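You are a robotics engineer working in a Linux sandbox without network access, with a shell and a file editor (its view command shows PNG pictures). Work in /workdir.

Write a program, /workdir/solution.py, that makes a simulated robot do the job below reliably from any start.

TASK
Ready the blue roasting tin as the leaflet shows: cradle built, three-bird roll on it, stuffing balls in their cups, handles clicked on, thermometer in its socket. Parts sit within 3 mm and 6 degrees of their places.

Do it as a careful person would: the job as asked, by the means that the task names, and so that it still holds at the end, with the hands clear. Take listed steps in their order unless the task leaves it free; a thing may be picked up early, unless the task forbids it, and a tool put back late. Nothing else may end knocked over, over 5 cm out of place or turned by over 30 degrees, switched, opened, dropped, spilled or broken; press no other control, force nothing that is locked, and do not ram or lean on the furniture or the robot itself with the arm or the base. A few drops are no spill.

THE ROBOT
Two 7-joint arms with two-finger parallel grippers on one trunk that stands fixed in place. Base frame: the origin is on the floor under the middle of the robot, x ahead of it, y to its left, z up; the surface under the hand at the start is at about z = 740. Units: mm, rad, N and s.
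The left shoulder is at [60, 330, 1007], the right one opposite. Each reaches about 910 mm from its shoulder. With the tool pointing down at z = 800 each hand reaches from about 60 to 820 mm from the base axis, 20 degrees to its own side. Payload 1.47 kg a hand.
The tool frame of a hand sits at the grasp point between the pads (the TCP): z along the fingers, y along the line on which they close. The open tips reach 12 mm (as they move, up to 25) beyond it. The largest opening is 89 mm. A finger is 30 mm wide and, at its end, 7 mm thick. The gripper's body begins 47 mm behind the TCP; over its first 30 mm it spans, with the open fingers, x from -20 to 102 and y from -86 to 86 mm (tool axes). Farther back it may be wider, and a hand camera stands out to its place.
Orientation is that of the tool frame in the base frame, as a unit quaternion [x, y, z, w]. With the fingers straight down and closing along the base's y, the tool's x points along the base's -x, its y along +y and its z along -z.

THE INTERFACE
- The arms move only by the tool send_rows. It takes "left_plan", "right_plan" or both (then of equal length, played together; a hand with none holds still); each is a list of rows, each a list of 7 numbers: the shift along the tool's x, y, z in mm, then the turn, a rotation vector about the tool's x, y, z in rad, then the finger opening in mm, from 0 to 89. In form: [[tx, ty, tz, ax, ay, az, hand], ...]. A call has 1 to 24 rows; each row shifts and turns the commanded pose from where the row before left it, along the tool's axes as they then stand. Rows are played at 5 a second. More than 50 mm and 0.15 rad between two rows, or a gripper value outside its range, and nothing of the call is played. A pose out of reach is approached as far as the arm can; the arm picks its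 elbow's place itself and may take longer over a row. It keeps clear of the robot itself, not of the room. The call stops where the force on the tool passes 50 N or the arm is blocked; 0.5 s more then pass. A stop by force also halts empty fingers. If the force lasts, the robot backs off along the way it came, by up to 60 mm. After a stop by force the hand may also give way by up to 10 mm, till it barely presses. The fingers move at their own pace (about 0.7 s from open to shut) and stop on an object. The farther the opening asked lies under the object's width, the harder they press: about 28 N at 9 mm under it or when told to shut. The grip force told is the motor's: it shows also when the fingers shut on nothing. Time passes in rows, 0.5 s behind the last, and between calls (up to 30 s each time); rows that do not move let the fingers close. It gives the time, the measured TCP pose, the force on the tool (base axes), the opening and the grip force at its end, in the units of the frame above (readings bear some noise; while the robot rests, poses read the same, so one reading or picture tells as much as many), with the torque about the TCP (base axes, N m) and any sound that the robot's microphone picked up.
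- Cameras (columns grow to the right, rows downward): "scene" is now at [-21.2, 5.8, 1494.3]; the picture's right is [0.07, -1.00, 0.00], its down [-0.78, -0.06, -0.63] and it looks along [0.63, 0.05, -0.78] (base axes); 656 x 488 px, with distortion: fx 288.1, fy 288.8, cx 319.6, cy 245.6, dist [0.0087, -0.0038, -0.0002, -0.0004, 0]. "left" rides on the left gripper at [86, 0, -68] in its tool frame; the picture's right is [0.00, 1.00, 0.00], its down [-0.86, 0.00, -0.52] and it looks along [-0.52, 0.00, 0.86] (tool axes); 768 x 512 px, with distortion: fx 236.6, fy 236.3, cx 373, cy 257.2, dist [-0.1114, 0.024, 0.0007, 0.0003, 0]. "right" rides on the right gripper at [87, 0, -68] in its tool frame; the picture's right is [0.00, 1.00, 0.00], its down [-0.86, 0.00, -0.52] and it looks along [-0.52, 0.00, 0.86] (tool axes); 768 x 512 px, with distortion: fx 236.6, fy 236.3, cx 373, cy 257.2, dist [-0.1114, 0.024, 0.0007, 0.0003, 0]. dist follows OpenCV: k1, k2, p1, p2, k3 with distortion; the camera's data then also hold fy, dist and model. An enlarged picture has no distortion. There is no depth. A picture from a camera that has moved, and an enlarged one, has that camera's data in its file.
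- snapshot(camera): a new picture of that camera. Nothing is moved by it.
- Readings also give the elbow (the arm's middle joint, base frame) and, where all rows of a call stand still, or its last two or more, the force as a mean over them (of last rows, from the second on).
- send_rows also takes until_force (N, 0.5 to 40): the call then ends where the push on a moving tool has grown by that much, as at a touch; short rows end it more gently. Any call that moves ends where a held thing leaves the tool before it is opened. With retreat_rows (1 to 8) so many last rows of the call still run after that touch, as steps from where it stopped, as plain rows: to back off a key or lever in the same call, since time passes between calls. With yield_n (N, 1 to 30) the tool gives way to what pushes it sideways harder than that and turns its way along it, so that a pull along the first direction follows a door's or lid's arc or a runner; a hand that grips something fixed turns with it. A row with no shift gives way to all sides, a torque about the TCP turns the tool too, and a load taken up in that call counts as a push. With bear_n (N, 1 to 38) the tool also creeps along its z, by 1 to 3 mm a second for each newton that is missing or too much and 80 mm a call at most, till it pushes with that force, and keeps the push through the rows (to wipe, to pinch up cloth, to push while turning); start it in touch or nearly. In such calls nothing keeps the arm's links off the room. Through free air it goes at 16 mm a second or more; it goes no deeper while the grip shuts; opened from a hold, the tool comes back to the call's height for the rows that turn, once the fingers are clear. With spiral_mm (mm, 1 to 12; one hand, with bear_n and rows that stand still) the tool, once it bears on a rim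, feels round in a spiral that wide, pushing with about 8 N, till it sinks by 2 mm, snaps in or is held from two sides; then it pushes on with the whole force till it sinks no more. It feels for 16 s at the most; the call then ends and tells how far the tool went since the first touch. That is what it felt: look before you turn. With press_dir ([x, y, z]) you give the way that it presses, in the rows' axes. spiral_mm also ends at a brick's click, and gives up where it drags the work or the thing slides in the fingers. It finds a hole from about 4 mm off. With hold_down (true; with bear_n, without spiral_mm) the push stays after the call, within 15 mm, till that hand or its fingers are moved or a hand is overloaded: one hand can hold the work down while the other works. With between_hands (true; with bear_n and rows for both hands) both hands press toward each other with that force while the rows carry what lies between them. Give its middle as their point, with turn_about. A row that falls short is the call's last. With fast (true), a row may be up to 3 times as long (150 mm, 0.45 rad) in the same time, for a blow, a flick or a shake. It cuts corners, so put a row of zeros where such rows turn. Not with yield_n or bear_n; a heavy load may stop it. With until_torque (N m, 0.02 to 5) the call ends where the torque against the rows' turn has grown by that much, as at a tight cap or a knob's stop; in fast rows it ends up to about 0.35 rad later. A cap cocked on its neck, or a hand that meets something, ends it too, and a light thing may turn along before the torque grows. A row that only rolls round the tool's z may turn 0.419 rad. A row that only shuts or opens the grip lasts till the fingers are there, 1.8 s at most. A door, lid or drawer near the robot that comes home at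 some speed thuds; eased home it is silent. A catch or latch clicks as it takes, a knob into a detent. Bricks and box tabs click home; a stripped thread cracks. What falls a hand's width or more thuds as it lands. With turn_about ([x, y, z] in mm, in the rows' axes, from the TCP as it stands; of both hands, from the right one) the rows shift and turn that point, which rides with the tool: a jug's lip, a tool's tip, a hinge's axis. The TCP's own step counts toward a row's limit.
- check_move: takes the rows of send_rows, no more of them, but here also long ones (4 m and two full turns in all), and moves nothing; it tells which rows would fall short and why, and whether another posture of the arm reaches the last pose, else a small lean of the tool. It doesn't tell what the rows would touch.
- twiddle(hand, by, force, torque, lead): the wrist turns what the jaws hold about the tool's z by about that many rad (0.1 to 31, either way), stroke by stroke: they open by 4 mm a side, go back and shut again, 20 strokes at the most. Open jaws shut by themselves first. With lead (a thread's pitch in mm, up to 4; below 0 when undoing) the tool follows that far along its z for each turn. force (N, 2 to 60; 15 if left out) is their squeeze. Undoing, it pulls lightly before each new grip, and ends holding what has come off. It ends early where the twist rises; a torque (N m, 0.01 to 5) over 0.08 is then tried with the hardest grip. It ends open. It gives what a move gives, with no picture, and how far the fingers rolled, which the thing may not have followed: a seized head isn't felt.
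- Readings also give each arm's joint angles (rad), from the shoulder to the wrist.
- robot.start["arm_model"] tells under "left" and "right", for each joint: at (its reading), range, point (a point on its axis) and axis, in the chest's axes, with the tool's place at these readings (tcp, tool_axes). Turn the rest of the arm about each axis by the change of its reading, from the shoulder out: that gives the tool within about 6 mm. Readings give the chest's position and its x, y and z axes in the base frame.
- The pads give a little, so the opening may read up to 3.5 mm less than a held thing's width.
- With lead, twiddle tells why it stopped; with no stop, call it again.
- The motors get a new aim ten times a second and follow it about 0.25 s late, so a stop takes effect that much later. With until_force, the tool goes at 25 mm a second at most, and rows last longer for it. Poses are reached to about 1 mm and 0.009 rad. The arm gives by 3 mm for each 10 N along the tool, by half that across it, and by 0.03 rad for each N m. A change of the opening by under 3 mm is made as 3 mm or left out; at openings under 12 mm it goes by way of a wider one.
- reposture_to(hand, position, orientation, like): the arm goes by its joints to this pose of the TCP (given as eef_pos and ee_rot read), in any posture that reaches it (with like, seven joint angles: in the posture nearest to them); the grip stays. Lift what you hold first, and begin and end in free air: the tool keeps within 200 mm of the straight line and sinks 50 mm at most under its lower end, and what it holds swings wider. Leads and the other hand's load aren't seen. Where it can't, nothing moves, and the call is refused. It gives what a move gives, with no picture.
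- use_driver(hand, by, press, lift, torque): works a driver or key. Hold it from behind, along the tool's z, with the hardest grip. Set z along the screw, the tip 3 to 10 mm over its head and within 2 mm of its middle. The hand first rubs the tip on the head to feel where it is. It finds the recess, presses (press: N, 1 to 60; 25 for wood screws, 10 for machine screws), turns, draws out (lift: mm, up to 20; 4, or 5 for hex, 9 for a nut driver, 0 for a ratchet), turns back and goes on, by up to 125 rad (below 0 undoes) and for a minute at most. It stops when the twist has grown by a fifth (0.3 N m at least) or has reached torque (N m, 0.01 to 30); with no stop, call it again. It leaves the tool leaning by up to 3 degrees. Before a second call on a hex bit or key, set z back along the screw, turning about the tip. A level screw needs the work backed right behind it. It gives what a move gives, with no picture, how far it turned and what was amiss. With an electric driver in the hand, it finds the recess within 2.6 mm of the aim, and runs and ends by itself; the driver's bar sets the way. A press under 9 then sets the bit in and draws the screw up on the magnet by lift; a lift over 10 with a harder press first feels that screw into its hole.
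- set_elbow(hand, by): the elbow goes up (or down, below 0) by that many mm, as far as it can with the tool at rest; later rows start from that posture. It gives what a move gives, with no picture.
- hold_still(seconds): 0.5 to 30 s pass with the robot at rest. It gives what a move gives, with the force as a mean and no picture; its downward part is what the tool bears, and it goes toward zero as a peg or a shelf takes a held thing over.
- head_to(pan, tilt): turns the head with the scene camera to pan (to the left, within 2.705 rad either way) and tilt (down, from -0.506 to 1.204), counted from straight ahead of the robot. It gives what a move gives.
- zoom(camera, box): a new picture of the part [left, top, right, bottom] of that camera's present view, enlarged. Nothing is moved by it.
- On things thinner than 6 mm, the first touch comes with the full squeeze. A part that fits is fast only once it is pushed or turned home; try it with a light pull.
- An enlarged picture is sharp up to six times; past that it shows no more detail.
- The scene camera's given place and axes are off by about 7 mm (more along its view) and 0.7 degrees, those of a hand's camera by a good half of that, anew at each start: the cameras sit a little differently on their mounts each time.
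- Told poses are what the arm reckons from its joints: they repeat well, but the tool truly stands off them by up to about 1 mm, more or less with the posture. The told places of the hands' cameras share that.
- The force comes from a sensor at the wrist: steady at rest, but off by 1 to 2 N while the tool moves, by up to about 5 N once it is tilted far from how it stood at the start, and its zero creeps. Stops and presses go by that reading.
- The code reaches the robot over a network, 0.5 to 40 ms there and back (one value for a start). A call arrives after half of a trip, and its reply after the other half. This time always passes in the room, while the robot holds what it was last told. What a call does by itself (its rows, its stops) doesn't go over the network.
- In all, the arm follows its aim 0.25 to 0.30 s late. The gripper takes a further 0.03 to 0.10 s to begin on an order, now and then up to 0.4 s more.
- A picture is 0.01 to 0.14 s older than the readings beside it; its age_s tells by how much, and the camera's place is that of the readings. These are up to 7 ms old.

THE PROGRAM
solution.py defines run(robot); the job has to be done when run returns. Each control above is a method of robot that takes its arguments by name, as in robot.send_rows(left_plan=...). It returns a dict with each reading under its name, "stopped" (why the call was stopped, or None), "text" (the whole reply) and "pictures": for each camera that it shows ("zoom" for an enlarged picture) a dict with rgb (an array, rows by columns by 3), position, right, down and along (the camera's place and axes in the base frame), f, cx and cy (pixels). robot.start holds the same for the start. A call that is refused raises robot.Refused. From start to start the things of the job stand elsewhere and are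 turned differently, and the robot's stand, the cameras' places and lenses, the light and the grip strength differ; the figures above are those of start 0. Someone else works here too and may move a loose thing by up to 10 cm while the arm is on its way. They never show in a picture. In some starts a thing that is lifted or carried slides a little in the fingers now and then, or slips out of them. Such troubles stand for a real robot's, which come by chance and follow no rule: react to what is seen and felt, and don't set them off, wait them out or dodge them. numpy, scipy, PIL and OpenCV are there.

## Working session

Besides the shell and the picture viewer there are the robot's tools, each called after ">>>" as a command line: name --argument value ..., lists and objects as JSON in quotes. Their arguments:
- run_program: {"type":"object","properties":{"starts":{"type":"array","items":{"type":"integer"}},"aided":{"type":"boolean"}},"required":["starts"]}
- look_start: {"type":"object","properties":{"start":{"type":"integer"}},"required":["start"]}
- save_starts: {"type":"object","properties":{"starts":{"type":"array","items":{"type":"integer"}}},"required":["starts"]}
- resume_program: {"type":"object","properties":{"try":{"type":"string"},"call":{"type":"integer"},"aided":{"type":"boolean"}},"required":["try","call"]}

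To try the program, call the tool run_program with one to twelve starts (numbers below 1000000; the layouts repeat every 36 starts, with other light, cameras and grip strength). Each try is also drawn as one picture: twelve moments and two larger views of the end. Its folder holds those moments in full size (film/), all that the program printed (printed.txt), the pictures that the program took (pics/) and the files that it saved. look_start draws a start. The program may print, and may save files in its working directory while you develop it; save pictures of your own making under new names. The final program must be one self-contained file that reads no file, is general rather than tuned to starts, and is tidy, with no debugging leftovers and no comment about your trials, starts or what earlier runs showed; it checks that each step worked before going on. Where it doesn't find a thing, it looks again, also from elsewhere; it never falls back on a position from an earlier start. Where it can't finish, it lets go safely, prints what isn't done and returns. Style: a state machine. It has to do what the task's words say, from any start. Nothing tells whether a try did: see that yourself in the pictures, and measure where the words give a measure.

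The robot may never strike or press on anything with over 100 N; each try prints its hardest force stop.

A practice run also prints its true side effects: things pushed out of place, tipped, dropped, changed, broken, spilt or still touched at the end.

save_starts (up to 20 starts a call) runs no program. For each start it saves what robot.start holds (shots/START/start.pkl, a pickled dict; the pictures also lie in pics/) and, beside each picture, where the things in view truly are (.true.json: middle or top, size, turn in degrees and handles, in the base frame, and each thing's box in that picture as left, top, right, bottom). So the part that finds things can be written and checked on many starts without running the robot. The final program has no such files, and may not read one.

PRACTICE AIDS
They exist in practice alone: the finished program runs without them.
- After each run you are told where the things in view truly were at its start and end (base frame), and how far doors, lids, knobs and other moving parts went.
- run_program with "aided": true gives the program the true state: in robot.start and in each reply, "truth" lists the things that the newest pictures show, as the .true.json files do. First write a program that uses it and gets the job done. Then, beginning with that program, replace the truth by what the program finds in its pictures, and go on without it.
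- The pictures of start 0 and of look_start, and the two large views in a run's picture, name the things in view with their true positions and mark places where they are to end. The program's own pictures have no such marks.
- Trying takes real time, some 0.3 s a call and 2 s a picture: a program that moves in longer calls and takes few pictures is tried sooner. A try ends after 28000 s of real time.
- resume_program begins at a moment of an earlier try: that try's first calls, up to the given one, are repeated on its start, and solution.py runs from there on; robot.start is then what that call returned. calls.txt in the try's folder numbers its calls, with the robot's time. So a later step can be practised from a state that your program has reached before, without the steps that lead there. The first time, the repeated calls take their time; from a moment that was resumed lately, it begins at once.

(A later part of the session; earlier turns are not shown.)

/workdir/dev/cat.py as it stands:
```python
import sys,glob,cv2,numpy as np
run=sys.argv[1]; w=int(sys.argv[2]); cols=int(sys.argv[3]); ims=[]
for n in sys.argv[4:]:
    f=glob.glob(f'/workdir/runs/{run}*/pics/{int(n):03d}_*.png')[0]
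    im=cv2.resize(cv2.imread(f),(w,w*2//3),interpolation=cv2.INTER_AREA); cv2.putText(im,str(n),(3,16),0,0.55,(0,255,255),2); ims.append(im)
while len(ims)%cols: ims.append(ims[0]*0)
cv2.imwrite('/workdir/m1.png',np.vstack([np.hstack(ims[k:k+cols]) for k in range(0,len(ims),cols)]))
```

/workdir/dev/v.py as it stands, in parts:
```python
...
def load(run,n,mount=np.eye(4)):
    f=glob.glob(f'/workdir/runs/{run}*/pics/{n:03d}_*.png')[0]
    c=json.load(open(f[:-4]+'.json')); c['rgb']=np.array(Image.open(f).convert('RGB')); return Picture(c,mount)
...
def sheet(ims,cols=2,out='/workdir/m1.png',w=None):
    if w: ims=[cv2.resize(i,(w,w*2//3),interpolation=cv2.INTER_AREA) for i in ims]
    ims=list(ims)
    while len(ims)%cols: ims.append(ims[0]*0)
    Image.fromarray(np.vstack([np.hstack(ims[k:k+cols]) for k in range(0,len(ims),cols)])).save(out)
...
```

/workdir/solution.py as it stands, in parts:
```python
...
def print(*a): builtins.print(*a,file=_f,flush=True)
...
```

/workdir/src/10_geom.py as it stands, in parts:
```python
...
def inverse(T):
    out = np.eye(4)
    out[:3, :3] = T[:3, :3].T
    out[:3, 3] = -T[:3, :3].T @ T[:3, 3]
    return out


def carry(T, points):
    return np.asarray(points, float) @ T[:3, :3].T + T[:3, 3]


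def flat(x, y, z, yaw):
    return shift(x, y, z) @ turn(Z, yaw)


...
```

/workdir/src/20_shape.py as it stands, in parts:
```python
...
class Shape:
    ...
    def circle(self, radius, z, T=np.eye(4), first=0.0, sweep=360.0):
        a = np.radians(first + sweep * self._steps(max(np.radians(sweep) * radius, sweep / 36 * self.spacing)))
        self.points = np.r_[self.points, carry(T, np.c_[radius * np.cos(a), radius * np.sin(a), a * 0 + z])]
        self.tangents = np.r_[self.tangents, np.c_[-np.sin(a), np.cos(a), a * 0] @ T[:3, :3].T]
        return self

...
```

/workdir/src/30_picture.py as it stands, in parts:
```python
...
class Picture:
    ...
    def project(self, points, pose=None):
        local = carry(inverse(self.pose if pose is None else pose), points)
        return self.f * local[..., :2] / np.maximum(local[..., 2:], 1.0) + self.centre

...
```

View /workdir/m2.png

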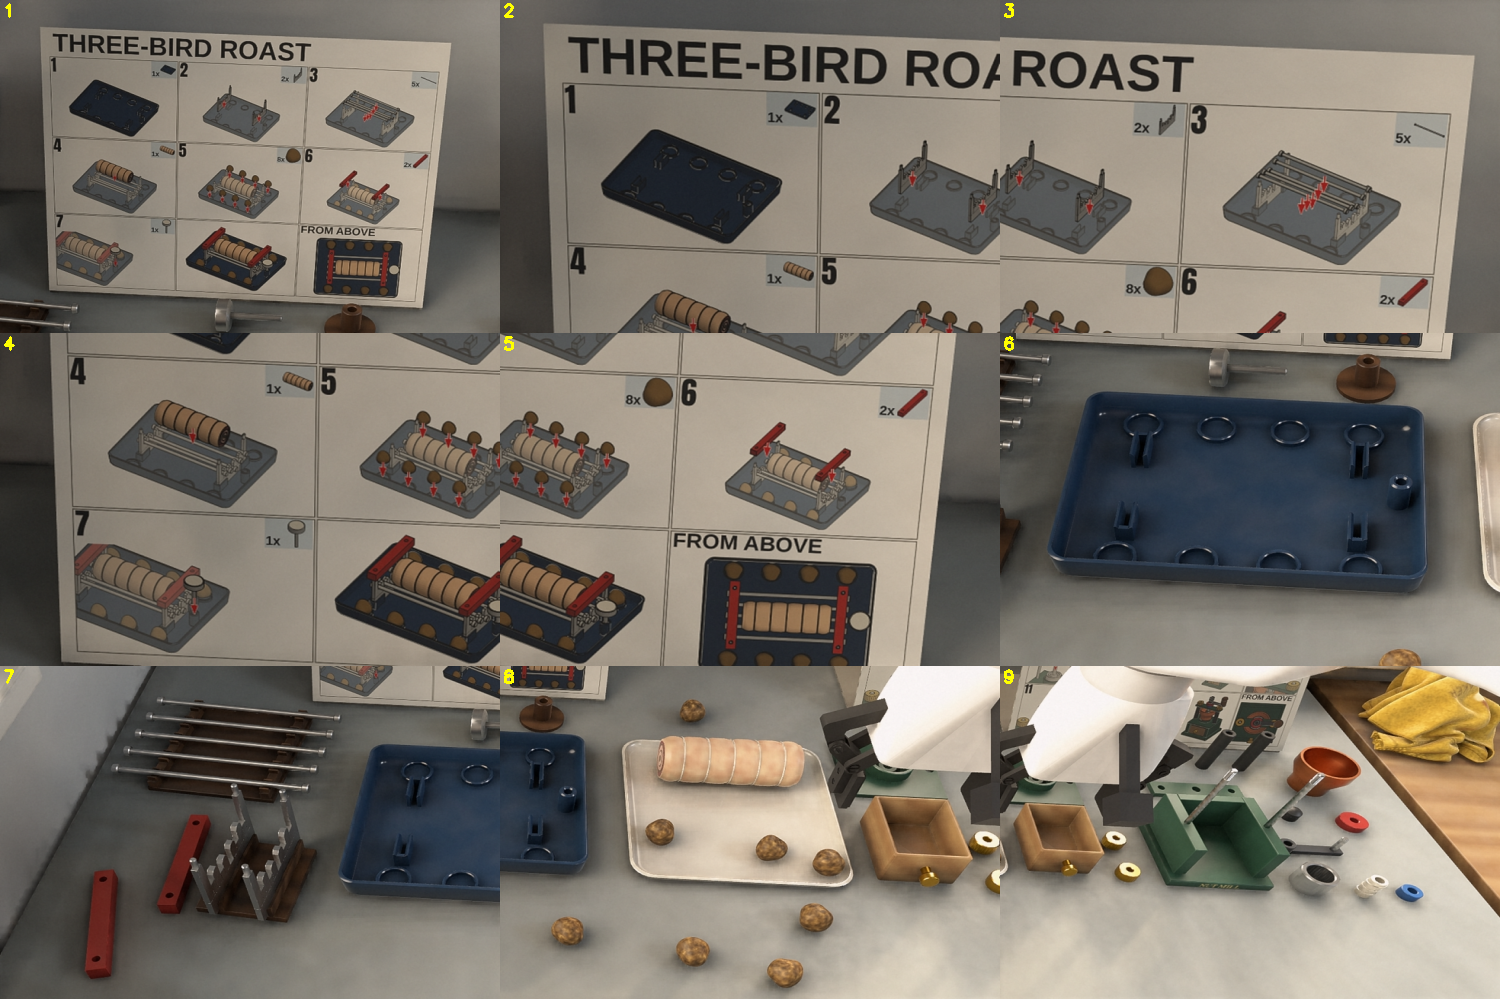

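View /workdir/m1.png

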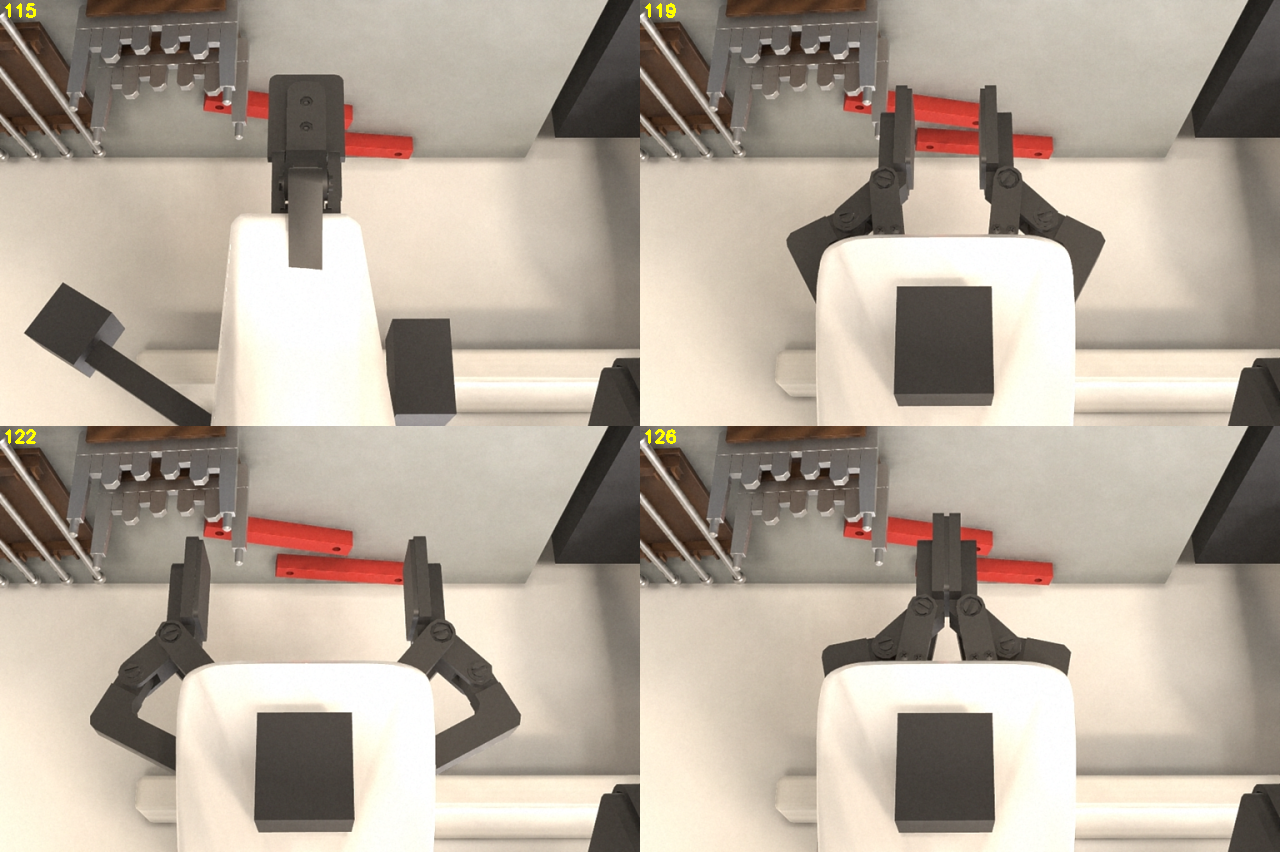

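```bash
cd /workdir/dev; grep -n "400" ../runs/006_start2/solution.py | tail -8; cat > /tmp/g.py <<'E'
import sys; sys.path.insert(0,'/workdir/dev')
from v import *
def ori(yaw): return flat(400,100,950,yaw)@np.diag([1.,-1,-1,1])
ims=[]
for n,yaw,ax in ((115,0,0),(119,90,1),(122,90,1),(126,90,1)):
    p=load('006',n); T=ori(yaw)
    s=3.2; us=np.arange(-110,110,1/s); zs=np.arange(-130,40,1/s)
    U,W=np.meshgrid(us,zs); G=np.zeros((*U.shape,3)); G[...,ax]=U; G[...,2]=W
    im=cv2.remap(p.rgb,p.project(carry(T,G)).astype(np.float32),None,cv2.INTER_CUBIC)
    im=(255*(im/255.)**0.6).astype(np.uint8)
    for u in range(-110,110,10):
        for z in range(-130,40,10):
            cv2.circle(im,(int(round((u+110)*s)),int(round((z+130)*s))),1 if (u%50 or z%50) else 3,(0,0,255),-1)
    print(carry(inverse(T),p.eye))
    ims.append(im)
sheet(ims)
E
python3 /tmp/g.py
```

```text
93:    x.rep('right',[400,-350,1050],ori(0))
109:    x.rep('left',[400,100,950],ori(0))
113:    x.lookr('right',[400,100,980],330,ori(-90,35,90),130)
114:    x.go('left',[400,100,950],gap=30); x.last=robot.hold_still(seconds=1); x.zoom_at('right',[400,100,980],130); x.snap('left')
115:    x.rep('left',[400,100,950],ori(90)); x.zoom_at('right',[400,100,980],130)
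116:    x.go('left',[400,100,950],gap=89); x.last=robot.hold_still(seconds=1); x.zoom_at('right',[400,100,980],130); x.snap('left')
117:    x.go('left',[400,100,950],gap=0); x.last=robot.hold_still(seconds=1); x.zoom_at('right',[400,100,980],130); x.snap('left')
[  -1.1  301.7 -162.2]
[-301.7   -1.1 -162.2]
[-301.7   -1.1 -162.2]
[-301.7   -1.1 -162.2]
```

View /workdir/m1.png

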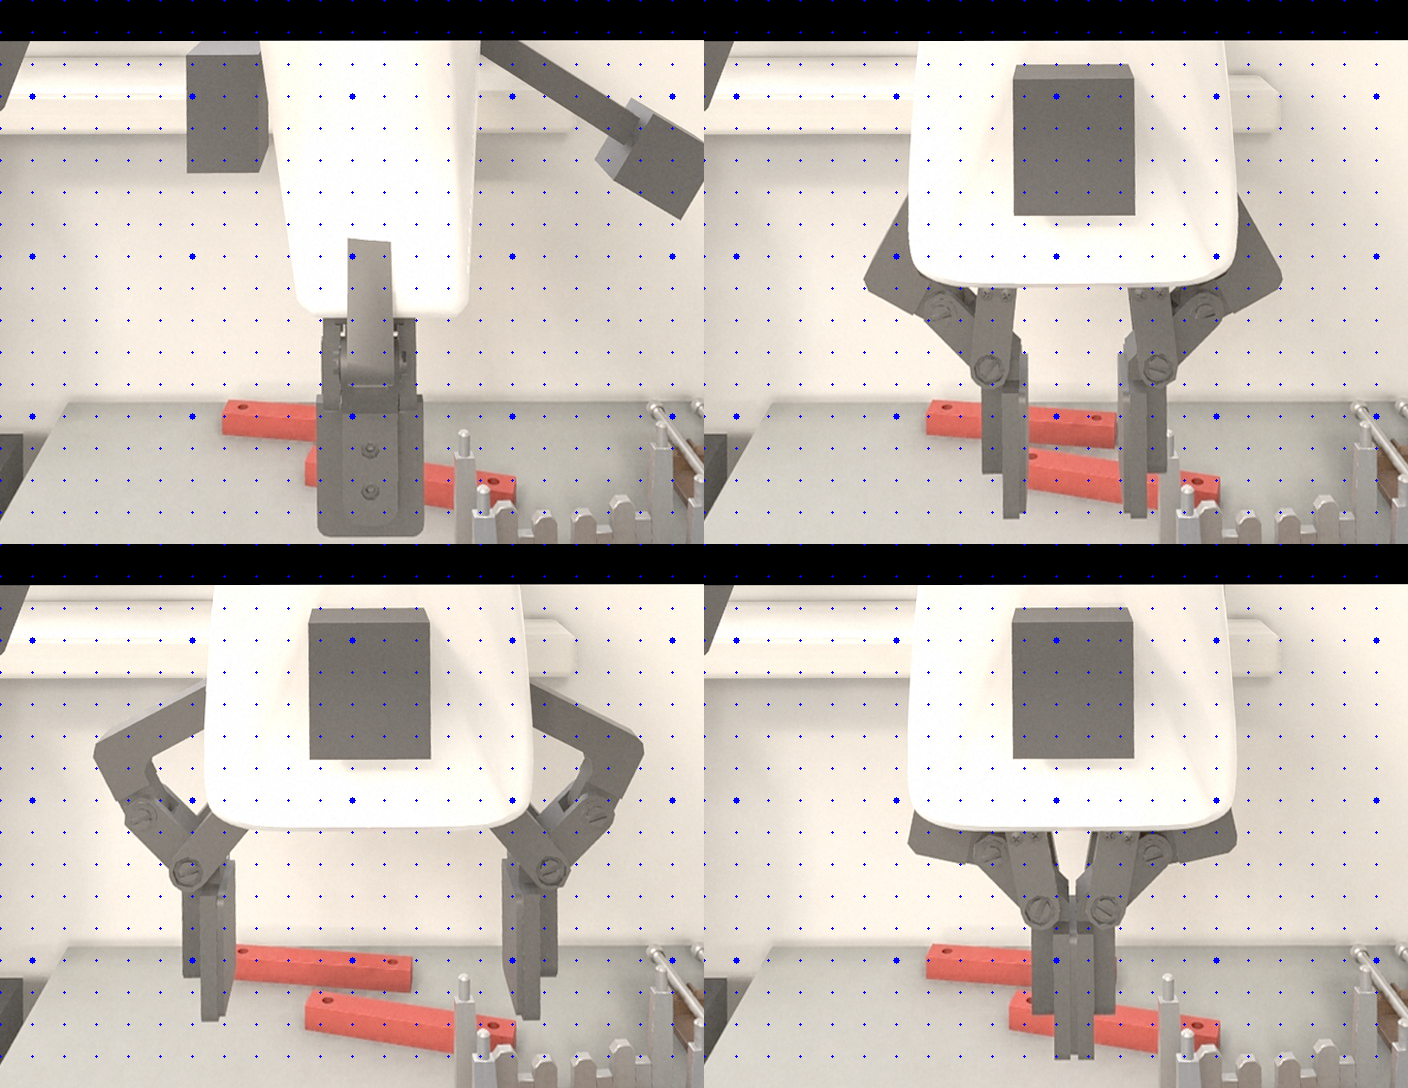

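```bash
cd /workdir; sed -n 88,108p runs/006_start2/solution.py; python3 dev/cat.py 006 500 3 84 88 94 97 101 105 108 111 76 2>&1 | tail -1; ls runs/006_start2/pics | grep zoom.png | tr -d 'a-z_.' | tr '\n' ' '
```

```text
    a=np.radians(az)
    return Rot.from_rotvec(np.radians(lean)*np.array([np.sin(a),-np.cos(a),0])).as_matrix()@Rot.from_euler('z',yaw,degrees=True).as_matrix()@np.diag([1.,-1,-1])
def run(robot):
    x=X(robot)
    x.rep('left',[450,250,1000],ori(0))
    x.rep('right',[400,-350,1050],ori(0))
    T=[565,60,755]
    for R in (ori(0,25,0),ori(-90,0,0),ori(90,0,0),ori(0,0,0),ori(-45,20,-45),ori(-135,0,0)):
        x.lookr('left',T,250,R,190)
        x.zoom_at('left',[565,-50,760],80)
    F=[507,277,790]
    for R,d in ((ori(0,25,0),210),(ori(-90,0,0),220),(ori(-90,25,90),270),(ori(-45,0,0),220),(ori(-135,0,0),220),(ori(0,0,0),220)):
        x.lookr('left',F,d,R,100)
    for R,d in ((ori(0,25,0),220),(ori(-90,0,0),230),(ori(-135,0,0),230)):
        x.lookr('left',[675,361,759],d,R,150)
        x.zoom_at('left',[660,270,759],60)
    for R,d in ((ori(-90,0,0),240),(ori(-45,0,0),240),(ori(-135,0,0),240)):
        x.lookr('left',[410,420,750],d,R,150)
    x.rep('left',[450,200,1000],ori(-90))
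    for R,d in ((ori(-135,0,0),230),(ori(90,20,-20),230),(ori(160,10,0),230)):
        x.lookr('left',[725,10,780],d,R,60)
IndexError: list index out of range
006 007 011 012 016 017 020 021 025 026 029 030 034 037 041 044 048 052 055 056 060 061 064 065 069 072 076 080 084 088 093 094 098 099 103 104 107 108 112 115 119 122 126 
```

View /workdir/m1.png

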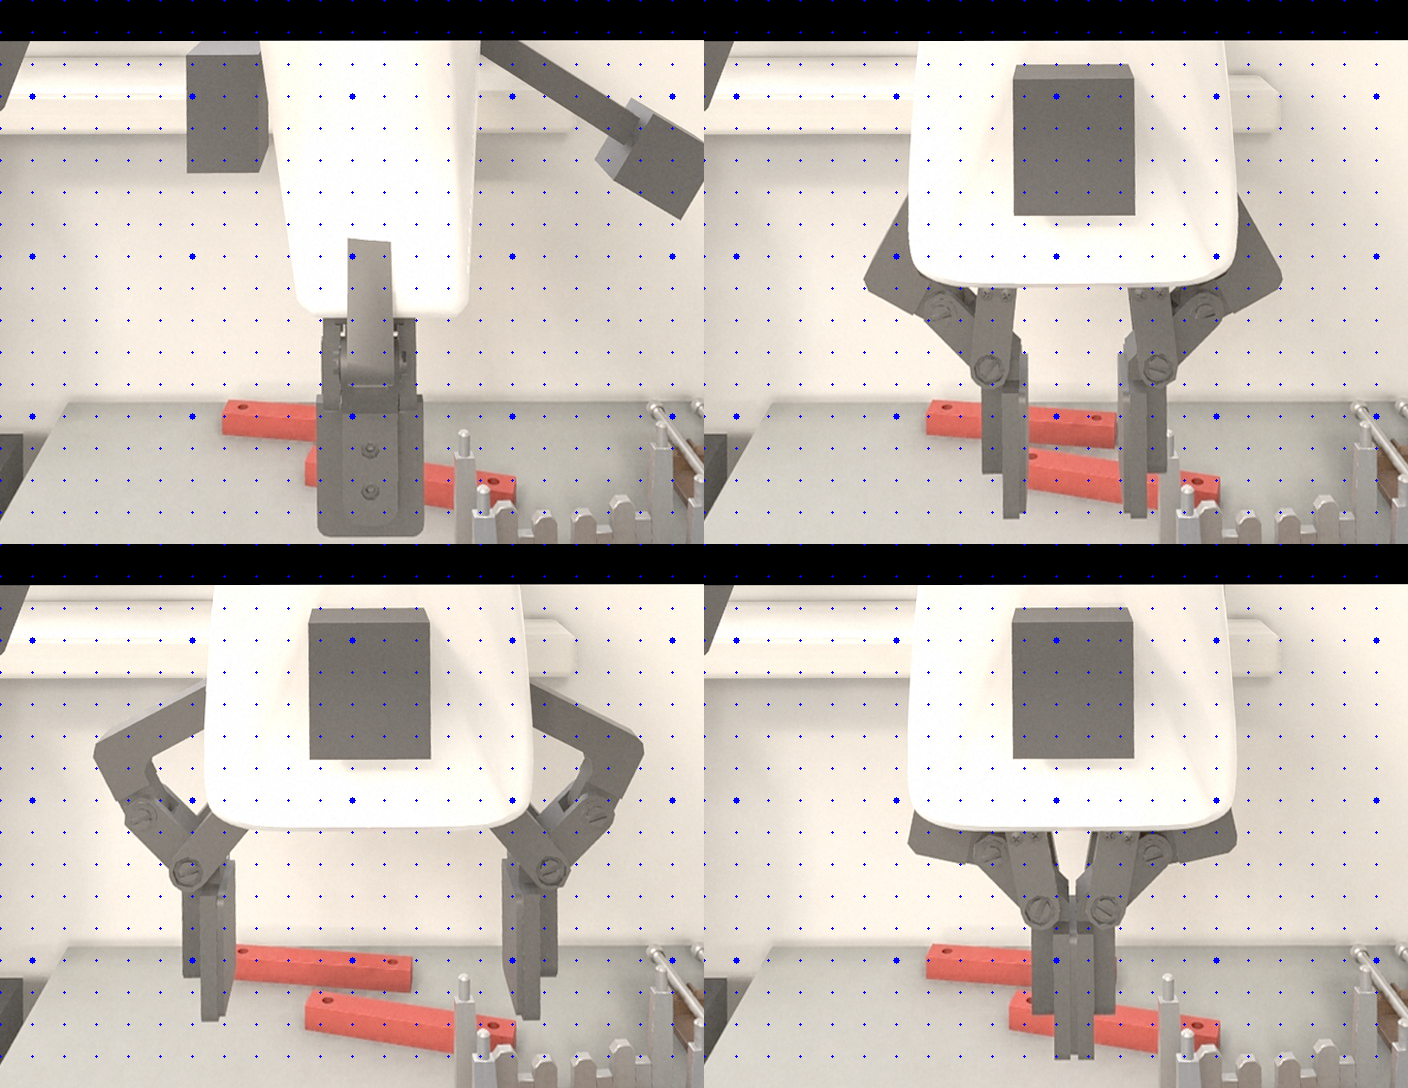

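```bash
cd /workdir; python3 dev/cat.py 006 480 3 84 88 94 99 103 104 107 108 112 && echo ok
```

```text
ok
```

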